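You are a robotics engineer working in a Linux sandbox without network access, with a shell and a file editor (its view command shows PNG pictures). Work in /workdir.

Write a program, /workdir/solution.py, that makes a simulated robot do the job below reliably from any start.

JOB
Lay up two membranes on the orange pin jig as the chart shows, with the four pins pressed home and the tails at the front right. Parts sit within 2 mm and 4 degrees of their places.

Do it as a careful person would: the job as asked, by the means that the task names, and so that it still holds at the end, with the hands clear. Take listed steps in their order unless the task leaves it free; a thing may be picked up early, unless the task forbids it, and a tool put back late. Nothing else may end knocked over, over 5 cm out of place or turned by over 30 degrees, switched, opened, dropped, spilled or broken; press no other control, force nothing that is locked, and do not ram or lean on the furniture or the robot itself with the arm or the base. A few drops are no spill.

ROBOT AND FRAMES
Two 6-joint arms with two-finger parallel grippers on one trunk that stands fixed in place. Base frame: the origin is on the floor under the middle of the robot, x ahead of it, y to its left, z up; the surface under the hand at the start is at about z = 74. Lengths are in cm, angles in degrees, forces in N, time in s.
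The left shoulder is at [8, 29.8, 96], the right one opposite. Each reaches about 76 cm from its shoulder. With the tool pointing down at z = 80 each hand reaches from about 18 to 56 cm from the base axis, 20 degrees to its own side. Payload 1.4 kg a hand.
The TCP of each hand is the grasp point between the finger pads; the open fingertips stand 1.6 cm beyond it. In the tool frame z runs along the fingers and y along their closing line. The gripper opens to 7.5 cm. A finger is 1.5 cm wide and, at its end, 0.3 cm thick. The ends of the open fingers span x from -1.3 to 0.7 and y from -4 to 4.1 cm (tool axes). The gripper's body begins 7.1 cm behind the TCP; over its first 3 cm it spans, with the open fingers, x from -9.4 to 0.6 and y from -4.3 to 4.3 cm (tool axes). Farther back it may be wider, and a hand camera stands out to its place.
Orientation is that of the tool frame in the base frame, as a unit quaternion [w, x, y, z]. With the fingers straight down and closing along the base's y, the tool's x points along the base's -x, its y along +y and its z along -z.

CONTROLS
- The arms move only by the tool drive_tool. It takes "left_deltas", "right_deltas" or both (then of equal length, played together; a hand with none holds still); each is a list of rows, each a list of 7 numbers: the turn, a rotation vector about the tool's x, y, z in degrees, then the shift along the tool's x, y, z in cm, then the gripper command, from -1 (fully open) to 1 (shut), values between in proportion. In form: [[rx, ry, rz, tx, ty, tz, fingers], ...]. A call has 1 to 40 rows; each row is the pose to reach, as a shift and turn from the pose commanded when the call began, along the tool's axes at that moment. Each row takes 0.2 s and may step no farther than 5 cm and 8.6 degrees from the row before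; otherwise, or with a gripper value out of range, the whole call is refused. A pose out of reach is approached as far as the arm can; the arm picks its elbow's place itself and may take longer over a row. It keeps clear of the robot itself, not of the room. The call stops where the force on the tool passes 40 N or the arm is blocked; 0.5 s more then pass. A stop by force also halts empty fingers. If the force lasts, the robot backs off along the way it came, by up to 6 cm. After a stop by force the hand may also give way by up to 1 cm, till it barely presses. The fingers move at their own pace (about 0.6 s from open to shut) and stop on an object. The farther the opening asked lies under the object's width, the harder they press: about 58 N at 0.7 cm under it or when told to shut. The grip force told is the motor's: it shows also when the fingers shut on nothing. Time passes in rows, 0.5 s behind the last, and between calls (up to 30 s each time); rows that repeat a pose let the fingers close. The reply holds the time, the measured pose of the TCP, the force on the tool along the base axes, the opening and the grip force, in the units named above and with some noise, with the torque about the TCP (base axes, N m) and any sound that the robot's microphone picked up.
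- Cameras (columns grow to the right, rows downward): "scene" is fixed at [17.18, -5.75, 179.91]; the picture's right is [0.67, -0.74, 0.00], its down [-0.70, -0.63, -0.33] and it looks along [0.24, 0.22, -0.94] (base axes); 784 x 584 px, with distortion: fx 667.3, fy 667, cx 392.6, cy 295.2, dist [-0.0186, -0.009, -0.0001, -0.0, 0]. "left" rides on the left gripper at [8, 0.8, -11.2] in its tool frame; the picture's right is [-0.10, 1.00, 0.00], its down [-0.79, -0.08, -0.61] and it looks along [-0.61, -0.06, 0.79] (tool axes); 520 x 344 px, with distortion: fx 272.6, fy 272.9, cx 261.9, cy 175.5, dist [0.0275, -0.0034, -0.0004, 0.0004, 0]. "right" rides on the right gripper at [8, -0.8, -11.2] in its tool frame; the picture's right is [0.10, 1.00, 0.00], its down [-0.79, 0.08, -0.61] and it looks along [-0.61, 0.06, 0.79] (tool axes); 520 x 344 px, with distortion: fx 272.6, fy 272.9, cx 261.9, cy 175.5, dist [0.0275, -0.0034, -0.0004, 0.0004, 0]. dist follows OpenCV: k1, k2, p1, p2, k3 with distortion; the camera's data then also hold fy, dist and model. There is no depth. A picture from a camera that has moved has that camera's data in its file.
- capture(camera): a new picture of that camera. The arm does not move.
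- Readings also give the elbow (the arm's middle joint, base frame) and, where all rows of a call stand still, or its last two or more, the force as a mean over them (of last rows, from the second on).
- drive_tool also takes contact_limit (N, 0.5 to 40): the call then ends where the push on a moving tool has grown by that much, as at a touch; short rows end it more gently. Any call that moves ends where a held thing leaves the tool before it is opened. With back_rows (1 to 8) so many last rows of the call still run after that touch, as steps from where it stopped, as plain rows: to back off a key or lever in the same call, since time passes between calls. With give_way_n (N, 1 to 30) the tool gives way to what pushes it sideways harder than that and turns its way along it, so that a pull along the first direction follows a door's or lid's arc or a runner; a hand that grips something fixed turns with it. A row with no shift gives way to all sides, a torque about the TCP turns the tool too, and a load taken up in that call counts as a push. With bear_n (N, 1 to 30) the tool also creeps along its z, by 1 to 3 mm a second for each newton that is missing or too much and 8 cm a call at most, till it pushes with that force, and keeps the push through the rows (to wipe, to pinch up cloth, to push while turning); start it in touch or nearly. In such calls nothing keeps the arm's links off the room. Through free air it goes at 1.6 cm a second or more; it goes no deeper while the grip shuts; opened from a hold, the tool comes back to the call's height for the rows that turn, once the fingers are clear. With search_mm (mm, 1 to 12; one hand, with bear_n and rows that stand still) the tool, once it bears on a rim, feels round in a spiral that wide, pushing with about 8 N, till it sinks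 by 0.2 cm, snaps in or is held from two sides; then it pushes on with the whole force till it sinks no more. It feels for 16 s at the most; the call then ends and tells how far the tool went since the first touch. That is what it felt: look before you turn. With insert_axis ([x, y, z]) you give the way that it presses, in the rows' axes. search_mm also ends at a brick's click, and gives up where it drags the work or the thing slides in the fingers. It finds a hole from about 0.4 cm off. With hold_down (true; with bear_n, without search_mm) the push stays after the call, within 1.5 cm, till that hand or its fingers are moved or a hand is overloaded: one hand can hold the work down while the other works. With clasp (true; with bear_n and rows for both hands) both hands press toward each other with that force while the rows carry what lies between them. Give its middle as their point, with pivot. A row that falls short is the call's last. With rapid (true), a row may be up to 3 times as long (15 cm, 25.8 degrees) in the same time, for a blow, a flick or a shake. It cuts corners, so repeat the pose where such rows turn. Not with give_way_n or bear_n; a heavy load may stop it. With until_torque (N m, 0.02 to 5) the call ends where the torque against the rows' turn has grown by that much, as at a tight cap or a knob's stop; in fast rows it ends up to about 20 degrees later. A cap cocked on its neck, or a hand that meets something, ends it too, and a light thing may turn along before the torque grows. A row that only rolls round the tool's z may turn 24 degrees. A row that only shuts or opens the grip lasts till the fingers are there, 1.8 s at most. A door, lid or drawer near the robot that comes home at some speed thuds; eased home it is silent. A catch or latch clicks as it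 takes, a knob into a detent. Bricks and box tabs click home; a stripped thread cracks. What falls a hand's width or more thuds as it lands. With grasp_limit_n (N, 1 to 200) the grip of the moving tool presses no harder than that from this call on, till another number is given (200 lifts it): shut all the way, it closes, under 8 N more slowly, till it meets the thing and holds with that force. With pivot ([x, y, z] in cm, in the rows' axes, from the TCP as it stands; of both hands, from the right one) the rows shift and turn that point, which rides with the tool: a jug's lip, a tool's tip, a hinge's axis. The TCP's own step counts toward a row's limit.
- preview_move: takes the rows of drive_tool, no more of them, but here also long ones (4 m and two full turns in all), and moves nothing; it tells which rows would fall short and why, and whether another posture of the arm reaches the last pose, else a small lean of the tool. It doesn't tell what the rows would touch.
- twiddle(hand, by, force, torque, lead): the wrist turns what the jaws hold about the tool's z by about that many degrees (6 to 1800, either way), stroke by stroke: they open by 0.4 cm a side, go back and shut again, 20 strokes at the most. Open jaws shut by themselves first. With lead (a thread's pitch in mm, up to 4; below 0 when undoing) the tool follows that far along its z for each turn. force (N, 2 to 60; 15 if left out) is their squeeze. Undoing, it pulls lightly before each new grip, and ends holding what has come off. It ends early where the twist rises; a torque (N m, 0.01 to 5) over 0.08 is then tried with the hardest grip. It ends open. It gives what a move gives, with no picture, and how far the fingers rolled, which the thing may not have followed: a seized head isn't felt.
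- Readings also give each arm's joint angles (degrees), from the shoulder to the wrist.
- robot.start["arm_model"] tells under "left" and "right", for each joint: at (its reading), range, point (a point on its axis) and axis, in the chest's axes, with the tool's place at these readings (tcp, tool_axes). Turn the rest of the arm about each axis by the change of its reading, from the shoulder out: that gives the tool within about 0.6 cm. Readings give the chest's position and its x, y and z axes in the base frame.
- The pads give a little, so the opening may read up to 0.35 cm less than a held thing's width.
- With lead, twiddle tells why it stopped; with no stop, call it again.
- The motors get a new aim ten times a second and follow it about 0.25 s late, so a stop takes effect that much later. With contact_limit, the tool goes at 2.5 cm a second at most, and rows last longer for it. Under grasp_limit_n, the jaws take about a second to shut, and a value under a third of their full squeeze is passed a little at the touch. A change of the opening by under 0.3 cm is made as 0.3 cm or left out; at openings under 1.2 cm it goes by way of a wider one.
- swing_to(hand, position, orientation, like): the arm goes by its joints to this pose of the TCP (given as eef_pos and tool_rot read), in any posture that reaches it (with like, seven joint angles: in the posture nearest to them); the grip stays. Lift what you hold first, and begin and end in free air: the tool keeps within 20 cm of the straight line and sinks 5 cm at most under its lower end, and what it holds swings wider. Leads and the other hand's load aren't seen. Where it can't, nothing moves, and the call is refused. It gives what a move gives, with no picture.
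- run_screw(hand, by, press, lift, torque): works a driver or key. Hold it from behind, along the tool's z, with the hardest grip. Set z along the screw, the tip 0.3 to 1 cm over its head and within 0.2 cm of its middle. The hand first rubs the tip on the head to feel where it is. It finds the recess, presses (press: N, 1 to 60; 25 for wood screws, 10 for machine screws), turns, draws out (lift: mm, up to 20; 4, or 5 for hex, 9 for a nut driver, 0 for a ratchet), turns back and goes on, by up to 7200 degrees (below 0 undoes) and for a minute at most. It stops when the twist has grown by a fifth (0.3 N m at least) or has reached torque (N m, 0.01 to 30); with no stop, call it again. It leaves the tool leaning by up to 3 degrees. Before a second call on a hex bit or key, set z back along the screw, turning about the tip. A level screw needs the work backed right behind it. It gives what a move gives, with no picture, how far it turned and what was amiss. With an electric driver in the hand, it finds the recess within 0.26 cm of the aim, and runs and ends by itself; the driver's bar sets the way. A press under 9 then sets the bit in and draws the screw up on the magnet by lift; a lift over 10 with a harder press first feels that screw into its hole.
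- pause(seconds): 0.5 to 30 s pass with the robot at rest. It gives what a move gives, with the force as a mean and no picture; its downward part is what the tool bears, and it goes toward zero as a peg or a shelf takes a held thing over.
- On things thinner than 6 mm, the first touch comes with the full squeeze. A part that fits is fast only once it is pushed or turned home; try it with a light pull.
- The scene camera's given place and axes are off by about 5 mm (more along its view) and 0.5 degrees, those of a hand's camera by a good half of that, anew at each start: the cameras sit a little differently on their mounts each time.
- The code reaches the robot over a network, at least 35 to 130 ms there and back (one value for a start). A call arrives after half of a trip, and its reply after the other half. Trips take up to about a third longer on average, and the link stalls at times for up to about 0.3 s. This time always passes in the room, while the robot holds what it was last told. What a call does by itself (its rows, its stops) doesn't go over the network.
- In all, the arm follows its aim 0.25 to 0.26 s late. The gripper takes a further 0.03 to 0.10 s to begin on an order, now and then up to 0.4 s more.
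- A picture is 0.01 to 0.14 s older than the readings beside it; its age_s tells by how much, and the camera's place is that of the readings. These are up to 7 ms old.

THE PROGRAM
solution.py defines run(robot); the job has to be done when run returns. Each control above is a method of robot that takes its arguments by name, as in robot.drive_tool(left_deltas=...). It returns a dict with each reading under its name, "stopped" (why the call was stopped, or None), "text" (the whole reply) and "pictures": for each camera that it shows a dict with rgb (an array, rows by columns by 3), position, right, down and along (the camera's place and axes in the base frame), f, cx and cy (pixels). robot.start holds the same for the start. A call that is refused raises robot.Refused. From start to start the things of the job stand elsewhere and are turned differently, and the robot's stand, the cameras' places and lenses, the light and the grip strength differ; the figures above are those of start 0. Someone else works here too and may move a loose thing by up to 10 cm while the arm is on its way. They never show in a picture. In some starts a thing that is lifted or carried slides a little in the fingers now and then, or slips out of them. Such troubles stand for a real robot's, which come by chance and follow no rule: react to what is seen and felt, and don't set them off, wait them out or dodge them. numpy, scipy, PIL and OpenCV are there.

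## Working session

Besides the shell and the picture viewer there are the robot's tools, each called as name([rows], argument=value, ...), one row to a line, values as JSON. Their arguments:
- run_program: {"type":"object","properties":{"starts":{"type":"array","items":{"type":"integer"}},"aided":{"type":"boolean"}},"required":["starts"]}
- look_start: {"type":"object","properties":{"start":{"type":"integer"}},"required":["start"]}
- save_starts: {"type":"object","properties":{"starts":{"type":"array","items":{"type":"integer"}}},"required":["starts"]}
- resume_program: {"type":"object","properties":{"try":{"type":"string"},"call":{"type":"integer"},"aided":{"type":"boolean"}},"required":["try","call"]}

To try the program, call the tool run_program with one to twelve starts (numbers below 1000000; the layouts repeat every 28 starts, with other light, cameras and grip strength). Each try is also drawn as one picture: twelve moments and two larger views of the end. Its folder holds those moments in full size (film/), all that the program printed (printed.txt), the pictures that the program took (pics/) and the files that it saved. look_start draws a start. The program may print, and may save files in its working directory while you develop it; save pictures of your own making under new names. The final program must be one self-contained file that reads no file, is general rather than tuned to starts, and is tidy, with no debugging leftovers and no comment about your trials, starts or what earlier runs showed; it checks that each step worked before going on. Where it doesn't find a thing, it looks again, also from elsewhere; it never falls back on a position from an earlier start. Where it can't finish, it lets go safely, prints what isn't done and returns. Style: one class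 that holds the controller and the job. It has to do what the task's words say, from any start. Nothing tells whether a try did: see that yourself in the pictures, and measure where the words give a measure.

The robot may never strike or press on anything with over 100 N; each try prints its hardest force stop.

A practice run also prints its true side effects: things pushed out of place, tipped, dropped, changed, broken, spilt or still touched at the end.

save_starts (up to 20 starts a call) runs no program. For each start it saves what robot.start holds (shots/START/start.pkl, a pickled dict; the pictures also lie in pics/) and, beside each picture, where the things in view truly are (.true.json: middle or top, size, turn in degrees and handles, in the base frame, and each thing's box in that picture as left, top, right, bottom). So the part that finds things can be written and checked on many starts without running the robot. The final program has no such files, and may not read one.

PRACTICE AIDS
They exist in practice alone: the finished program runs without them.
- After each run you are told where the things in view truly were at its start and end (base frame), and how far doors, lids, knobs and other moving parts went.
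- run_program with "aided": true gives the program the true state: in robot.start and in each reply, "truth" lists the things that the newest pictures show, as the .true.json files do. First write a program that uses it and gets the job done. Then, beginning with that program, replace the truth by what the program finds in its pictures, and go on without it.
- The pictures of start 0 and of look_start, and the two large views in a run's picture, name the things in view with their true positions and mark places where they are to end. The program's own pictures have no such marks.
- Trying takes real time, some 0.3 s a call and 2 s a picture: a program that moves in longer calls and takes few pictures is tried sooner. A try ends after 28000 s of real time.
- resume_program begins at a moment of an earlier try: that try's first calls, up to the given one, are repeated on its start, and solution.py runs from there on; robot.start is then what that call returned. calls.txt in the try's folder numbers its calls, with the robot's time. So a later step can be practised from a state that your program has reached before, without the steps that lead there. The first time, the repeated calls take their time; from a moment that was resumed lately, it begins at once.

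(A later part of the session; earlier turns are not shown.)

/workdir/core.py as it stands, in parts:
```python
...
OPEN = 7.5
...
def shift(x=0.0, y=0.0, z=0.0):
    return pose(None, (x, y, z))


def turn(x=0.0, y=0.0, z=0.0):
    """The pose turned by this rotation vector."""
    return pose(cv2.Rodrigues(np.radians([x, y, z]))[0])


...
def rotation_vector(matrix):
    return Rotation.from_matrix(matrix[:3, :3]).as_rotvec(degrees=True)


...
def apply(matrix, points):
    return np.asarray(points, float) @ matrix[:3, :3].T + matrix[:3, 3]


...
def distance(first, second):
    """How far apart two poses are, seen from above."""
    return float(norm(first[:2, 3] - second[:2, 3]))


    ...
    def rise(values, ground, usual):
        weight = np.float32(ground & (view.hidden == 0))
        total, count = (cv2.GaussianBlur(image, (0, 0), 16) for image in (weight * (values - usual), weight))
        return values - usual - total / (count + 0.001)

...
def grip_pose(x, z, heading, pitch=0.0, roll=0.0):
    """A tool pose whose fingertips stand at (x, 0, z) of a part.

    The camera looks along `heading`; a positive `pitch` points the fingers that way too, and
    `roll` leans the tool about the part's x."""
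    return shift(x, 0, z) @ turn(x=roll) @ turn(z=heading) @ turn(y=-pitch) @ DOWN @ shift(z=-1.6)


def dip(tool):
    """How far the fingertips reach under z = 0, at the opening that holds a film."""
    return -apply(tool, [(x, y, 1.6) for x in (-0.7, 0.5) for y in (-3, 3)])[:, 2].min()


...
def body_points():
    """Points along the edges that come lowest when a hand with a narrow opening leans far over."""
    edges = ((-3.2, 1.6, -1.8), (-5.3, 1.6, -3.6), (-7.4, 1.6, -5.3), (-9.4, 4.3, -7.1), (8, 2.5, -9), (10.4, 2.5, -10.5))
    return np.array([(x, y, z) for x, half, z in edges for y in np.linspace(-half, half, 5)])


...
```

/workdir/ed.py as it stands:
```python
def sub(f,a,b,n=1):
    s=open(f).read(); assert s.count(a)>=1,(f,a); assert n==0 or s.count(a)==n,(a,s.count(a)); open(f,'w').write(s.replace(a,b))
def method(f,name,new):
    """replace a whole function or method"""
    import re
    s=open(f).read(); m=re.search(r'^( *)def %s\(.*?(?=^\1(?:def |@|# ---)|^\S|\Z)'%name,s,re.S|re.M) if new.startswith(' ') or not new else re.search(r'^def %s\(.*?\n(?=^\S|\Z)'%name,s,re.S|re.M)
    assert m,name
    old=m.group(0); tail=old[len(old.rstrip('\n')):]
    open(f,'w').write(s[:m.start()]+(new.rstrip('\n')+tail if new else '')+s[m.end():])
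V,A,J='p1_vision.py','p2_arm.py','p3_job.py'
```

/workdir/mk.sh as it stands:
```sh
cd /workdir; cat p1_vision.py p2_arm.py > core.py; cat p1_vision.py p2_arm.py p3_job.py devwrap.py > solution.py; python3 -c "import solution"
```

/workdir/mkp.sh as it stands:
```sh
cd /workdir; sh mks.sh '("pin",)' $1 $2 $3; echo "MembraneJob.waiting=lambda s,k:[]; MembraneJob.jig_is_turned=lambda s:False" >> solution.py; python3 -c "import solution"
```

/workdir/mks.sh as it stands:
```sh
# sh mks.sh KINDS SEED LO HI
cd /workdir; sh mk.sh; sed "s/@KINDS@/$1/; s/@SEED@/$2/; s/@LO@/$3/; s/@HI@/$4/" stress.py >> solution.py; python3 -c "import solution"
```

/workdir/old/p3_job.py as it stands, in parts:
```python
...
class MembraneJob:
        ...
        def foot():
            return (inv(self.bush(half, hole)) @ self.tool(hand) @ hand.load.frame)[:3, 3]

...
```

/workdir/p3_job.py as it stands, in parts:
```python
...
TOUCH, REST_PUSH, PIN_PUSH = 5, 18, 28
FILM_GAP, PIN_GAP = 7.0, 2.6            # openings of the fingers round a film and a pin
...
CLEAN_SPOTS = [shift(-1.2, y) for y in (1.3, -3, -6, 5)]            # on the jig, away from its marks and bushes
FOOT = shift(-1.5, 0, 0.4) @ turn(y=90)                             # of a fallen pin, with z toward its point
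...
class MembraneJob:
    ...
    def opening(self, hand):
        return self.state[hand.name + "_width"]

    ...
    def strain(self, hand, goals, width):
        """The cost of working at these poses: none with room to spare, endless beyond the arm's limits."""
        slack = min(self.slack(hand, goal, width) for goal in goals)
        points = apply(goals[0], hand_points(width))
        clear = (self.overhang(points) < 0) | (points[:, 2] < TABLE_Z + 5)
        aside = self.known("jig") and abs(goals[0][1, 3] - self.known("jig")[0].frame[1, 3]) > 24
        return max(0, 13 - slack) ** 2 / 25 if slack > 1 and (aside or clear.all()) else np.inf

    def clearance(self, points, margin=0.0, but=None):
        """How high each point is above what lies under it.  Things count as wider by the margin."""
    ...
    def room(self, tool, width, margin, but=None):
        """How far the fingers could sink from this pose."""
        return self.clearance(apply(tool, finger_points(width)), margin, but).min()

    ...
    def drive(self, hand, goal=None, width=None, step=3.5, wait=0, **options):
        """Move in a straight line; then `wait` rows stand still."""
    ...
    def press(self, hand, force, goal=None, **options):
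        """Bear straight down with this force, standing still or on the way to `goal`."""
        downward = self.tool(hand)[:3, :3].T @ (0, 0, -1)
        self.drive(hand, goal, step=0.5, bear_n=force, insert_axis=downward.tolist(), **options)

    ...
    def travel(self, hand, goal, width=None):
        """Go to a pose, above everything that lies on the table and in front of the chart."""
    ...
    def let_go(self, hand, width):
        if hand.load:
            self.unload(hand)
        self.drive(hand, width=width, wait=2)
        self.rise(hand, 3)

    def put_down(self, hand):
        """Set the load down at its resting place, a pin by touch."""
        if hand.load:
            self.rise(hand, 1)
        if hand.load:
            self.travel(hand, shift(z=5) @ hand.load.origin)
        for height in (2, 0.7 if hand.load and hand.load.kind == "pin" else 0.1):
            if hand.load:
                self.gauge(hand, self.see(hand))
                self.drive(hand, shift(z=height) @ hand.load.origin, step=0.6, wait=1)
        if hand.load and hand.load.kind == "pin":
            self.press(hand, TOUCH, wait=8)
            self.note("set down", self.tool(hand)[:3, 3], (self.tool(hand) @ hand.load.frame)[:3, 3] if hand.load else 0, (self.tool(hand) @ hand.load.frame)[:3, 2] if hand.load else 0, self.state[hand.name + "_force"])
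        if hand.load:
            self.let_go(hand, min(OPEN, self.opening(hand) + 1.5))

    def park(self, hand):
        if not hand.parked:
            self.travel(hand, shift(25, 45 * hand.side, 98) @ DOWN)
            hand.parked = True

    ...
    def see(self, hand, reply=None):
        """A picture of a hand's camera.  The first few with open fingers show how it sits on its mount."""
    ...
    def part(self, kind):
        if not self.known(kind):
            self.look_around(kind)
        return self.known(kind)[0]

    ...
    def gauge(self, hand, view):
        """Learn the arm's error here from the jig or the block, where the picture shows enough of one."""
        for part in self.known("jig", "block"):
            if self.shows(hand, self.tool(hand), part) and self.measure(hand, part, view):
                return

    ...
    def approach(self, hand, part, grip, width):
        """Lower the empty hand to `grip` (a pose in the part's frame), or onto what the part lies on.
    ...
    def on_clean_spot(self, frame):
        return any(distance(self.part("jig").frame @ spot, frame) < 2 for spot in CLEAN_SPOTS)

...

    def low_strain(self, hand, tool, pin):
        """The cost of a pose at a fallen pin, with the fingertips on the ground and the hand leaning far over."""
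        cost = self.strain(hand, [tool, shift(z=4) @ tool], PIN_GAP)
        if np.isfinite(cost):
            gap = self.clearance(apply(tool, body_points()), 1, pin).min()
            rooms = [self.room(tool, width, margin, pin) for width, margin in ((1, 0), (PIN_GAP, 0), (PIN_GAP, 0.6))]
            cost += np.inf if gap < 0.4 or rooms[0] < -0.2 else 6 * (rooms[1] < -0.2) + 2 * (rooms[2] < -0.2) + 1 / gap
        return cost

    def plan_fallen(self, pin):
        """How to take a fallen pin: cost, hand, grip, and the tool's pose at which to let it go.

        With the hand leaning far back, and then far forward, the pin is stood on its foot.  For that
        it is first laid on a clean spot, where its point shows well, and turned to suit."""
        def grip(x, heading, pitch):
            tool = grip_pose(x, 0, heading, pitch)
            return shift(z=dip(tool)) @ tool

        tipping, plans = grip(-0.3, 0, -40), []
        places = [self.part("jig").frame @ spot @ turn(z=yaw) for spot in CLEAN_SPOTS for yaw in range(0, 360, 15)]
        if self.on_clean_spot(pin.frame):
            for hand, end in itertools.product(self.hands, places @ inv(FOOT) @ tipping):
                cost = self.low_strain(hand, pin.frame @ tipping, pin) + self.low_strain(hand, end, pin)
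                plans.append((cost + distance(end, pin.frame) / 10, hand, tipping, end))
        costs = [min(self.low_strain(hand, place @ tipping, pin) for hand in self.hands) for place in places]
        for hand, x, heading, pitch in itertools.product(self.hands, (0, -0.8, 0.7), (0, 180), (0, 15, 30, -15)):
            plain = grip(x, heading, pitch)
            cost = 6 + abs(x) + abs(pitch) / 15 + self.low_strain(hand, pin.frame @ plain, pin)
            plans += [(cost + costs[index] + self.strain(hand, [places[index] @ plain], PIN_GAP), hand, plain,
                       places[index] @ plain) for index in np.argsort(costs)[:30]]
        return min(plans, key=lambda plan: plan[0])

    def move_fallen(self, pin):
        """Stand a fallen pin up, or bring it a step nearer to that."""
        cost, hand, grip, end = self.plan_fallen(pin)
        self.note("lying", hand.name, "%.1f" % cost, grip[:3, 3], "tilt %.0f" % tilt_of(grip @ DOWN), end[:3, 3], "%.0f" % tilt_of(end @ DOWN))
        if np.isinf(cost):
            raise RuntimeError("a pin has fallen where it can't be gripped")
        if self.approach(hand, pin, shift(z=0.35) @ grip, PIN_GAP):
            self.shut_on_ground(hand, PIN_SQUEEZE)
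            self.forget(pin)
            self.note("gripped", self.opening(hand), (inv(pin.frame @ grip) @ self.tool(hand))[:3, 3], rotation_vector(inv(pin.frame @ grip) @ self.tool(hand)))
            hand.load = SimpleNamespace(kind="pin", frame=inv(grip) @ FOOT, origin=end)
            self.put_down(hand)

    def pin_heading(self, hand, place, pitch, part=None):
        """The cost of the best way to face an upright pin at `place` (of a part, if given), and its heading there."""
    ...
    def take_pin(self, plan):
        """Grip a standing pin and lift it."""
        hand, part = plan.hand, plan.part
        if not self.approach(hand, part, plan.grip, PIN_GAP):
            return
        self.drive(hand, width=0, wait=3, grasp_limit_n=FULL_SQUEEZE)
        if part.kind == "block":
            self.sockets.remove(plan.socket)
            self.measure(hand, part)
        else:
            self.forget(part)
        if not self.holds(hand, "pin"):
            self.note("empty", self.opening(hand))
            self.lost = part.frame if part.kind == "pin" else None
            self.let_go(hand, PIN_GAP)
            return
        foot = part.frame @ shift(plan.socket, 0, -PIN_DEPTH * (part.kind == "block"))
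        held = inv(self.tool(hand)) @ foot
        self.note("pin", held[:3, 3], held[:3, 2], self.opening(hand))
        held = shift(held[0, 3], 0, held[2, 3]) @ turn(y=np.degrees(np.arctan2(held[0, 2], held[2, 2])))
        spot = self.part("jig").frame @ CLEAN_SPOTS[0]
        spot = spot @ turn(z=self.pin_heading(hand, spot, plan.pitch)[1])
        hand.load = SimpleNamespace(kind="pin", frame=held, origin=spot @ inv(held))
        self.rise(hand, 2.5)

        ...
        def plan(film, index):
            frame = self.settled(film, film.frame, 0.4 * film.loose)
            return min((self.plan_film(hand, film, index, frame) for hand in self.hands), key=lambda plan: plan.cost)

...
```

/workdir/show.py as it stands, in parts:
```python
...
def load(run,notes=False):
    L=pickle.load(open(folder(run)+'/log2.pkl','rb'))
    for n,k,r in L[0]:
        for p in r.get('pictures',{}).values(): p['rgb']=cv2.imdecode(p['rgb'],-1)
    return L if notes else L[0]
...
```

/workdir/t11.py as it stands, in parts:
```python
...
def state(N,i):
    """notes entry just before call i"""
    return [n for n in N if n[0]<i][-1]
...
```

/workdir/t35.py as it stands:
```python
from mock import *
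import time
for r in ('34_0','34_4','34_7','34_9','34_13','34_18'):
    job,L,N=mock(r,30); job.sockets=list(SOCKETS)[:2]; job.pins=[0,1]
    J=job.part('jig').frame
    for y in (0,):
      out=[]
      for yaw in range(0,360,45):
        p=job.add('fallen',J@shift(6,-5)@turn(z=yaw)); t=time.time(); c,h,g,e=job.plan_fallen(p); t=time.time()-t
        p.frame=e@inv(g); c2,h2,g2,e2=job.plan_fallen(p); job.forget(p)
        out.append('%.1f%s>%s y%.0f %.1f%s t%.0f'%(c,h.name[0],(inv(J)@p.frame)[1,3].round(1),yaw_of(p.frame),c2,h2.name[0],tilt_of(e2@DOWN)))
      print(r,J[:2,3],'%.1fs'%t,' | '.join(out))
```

View /workdir/pics/a.png

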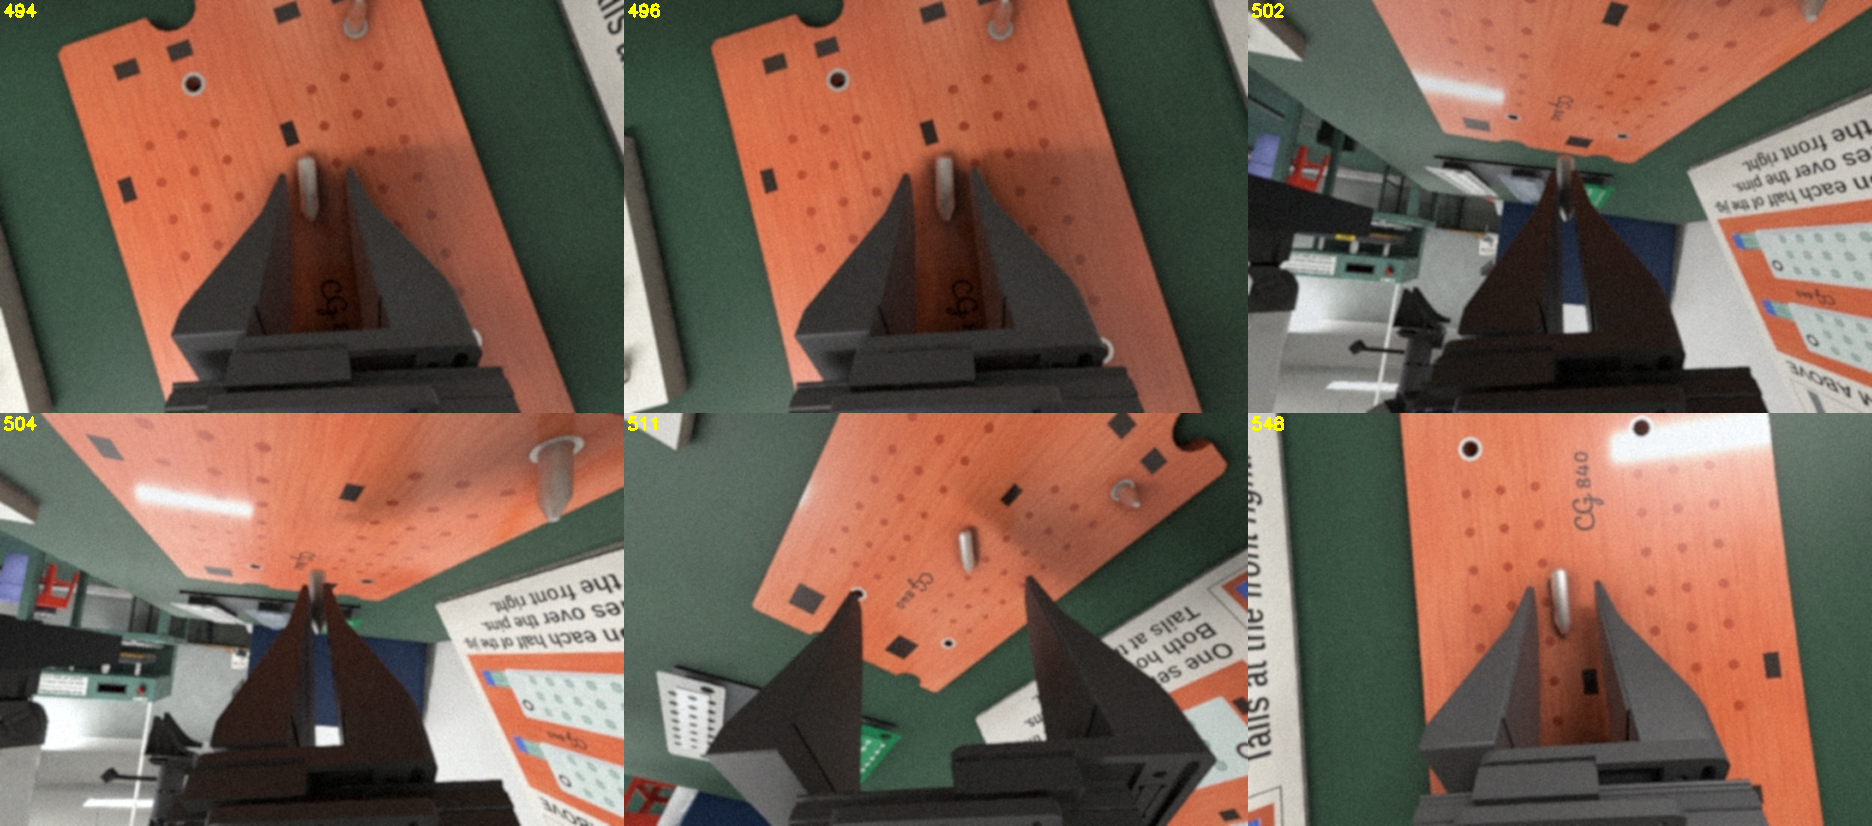

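```bash
cd /workdir; python3 - <<'E'
from ed import *
sub(A,'''    edges = ((-3.2, 1.6, -1.8), (-5.3, 1.6, -3.6), (-7.4, 1.6, -5.3), (-9.4, 4.3, -7.1), (8, 2.5, -9), (10.4, 2.5, -10.5))
''','''    edges = ((-4, 1.8, -1), (-6, 2.2, -2.4), (-8, 3, -3.9), (-9.4, 4.3, -4.9), (8, 2.5, -9), (10.4, 2.5, -10.5))
''')
method(J,'put_down','''    def put_down(self, hand):
        """Set the load down at its resting place; a pin's is given in the jig's frame, and found by touch."""
        def over(height):
            return shift(z=height) @ (self.part("jig").frame if is_pin else np.eye(4)) @ hand.load.origin

        is_pin = hand.load and hand.load.kind == "pin"
        if hand.load:
            self.rise(hand, 1)
        if hand.load:
            self.travel(hand, over(5))
        for height in (2, 0.7 if is_pin else 0.1):
            if hand.load:
                self.gauge(hand, self.see(hand))
                self.drive(hand, over(height), step=0.6, wait=1)
        if hand.load and is_pin:
            self.press(hand, TOUCH, wait=8)
            self.note("set down", (self.tool(hand) @ hand.load.frame)[:3, 3] if hand.load else 0, (self.tool(hand) @ hand.load.frame)[:3, 2] if hand.load else 0, self.state[hand.name + "_force"], self.state[hand.name + "_wrist_torque"])
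        if hand.load:
            self.let_go(hand, min(OPEN, self.opening(hand) + 1.5))
''')
method(J,'low_strain','''    def low_strain(self, hand, tool, pin):
        """The cost of a pose at a fallen pin, with the fingertips on the ground and the hand leaning far over."""
        cost = self.strain(hand, [tool, shift(z=4) @ tool], PIN_GAP)
        for margin, penalty in ((0, np.inf), (0.15, 5), (0.3, 3), (0.6, 2)):
            if np.isfinite(cost) and (self.room(tool, PIN_GAP, margin, pin) < -0.2
                                      or self.clearance(apply(tool, body_points()), 0.7 + 3 * margin, pin).min() < 0.1):
                return cost + penalty
        return cost
''')
method(J,'plan_fallen','''    def plan_fallen(self, pin):
        """How to take a fallen pin: cost, hand, grip, and the tool's pose at which to let it go.

        With the hand leaning far back, and then far forward, the pin is stood on its foot.  For that
        it is first laid on a clean spot, where its point shows well, and turned to suit."""
        def grip(x, heading, pitch):
            tool = grip_pose(x, 0, heading, pitch)
            return shift(z=dip(tool)) @ tool

        tipping, plans = grip(-0.2, 0, -33), []
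        places = [self.part("jig").frame @ spot @ turn(z=yaw) for spot in CLEAN_SPOTS for yaw in range(0, 360, 15)]
        if self.on_clean_spot(pin.frame):
            for hand, end in itertools.product(self.hands, places @ turn(y=5) @ inv(FOOT) @ tipping):
                cost = self.low_strain(hand, pin.frame @ tipping, pin) + self.low_strain(hand, end, pin)
                plans.append((cost + distance(end, pin.frame) / 10, hand, tipping, end))
        costs = [min(self.low_strain(hand, place @ tipping, pin) for hand in self.hands) for place in places]
        for hand, x, heading, pitch in itertools.product(self.hands, (0, -0.8, 0.7), (0, 180), (0, 15, 30, -15)):
            plain = grip(x, heading, pitch)
            cost, y = min((self.low_strain(hand, pin.frame @ shift(y=y) @ plain, pin) + y * y, y)
                          for y in (0, 0.6, -0.6, 0.9, -0.9, 1.2, -1.2))
            cost += 6 + abs(x) + abs(pitch) / 15
            plans += [(cost + costs[index] + self.strain(hand, [places[index] @ plain], PIN_GAP), hand,
                       shift(y=y) @ plain, places[index] @ plain) for index in np.argsort(costs)[:30]]
        return min(plans, key=lambda plan: plan[0])
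''')
sub(J,'''        if self.approach(hand, pin, shift(z=0.35) @ grip, PIN_GAP):''','''        end = inv(self.part("jig").frame) @ end
        if self.approach(hand, pin, shift(z=0.35) @ grip, PIN_GAP):''')
sub(J,'''        spot = self.part("jig").frame @ CLEAN_SPOTS[0]
        spot = spot @ turn(z=self.pin_heading(hand, spot, plan.pitch)[1])
''','''        spot = CLEAN_SPOTS[0] @ turn(z=self.pin_heading(hand, self.part("jig").frame @ CLEAN_SPOTS[0], plan.pitch)[1])
''')
sub(J,'''rotation_vector(inv(pin.frame @ grip) @ self.tool(hand)))''','''rotation_vector(inv(pin.frame @ grip) @ self.tool(hand)), "up %.2f" % (self.tool(hand) - pin.frame @ grip)[2, 3], self.state[hand.name + "_wrist_torque"])''')
E
sh mk.sh; python3 t35.py; sh mkp.sh 0 2 16
```

```text
34_0 [47.2  18.34] 0.5s 6.0l>1.3 y105 0.1l t52 | 6.0l>1.3 y105 0.1l t52 | 6.0l>1.3 y105 0.1l t52 | 6.0l>1.3 y105 0.1l t52 | 6.0l>1.3 y105 0.1l t52 | 6.0l>1.3 y105 0.1l t52 | 6.0l>1.3 y105 0.1l t52 | 6.0l>1.3 y105 0.1l t52
34_4 [38.54 18.66] 0.6s 6.0l>1.3 y-105 0.1l t52 | 6.0l>1.3 y-105 0.1l t52 | 6.0l>1.3 y-105 0.1l t52 | 6.0l>1.3 y-105 0.1l t52 | 6.0l>1.3 y105 0.1l t52 | 6.0l>1.3 y105 0.1l t52 | 6.0l>1.3 y105 0.1l t52 | 6.0l>1.3 y-105 0.1l t52
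34_7 [49.53 10.52] 0.5s 6.0l>1.3 y-135 0.1l t52 | 7.0l>-3.0 y-120 0.1l t52 | 6.3l>1.3 y-135 0.1l t52 | 6.0l>1.3 y-135 0.1l t52 | 6.0l>1.3 y-135 0.1l t52 | 7.0l>1.3 y-135 0.1l t52 | 6.3l>1.3 y-135 0.1l t52 | 6.0l>1.3 y-135 0.1l t52
34_9 [50.99  6.56] 0.6s 7.0l>-3.0 y-126 0.1l t52 | 7.0l>-3.0 y-126 0.1l t52 | 7.0l>-3.0 y-126 0.1l t52 | 6.0l>-6.0 y84 0.1l t52 | 7.0l>1.3 y-126 0.1l t52 | 7.0l>1.3 y-126 0.1l t52 | 7.0l>1.3 y-126 0.1l t52 | 6.0l>1.3 y-126 0.1l t52
34_13 [48.69  3.65] 0.5s 7.0l>-3.0 y-135 0.1l t52 | 7.0l>-3.0 y-135 0.1l t52 | 7.0l>-3.0 y-135 0.1l t52 | 6.0l>-6.0 y75 0.1l t52 | 7.0l>-6.0 y75 0.1l t52 | 7.0l>-6.0 y75 0.1l t52 | 7.0l>-6.0 y75 0.1l t52 | 6.0l>1.3 y-135 0.1l t52
34_18 [43.85 13.33] 0.5s 6.0l>-3.0 y-91 0.1l t52 | 6.0l>-3.0 y-91 0.1l t52 | 6.0l>-3.0 y-91 0.1l t52 | 6.0l>-3.0 y-91 0.1l t52 | 6.0l>1.3 y-136 0.1l t52 | 6.0l>1.3 y-136 0.1l t52 | 6.0l>1.3 y-136 0.1l t52 | 6.0l>-3.0 y-91 0.1l t52
```

```bash
cd /workdir && ls && wc -l p1_vision.py p2_arm.py p3_job.py solution.py && cat mkp.sh mks.sh mk.sh
```

```text
__pycache__
base.py
bench.py
chk.py
core.py
dev.py
devwrap.py
dig.py
ed.py
exp1.py
exp2.py
exp3.py
final.py
kin.py
mk.sh
mkfinal.py
mkp.sh
mks.sh
mock.py
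mont.py
old
old2
old3
old4
old5
p1_vision.py
p2_arm.py
p3_job.py
pics
rep.py
runs
shots
show.py
solution.py
start0
stress.py
sum.py
t1.py
t10.py
t11.py
t12.py
t13.py
t14.py
t15.py
t16.py
t17.py
t18.py
t19.py
t2.py
t20.py
t21.py
t22.py
t23.py
t24.py
t25.pkl
t25.py
t26.py
t27.py
t28.py
t29.py
t3.py
t30.py
t31.py
t32.py
t33.pkl
t33.py
t34.py
t35.py
t36.py
t4.py
t5.py
t6.py
t7.py
t8.py
t9.py
vis0.py
vis1.py
   515 p1_vision.py
    99 p2_arm.py
  1064 p3_job.py
  1731 solution.py
  3409 total
cd /workdir; sh mks.sh '("pin",)' $1 $2 $3; echo "MembraneJob.waiting=lambda s,k:[]; MembraneJob.jig_is_turned=lambda s:False" >> solution.py; python3 -c "import solution"
# sh mks.sh KINDS SEED LO HI
cd /workdir; sh mk.sh; sed "s/@KINDS@/$1/; s/@SEED@/$2/; s/@LO@/$3/; s/@HI@/$4/" stress.py >> solution.py; python3 -c "import solution"
cd /workdir; cat p1_vision.py p2_arm.py > core.py; cat p1_vision.py p2_arm.py p3_job.py devwrap.py > solution.py; python3 -c "import solution"
```

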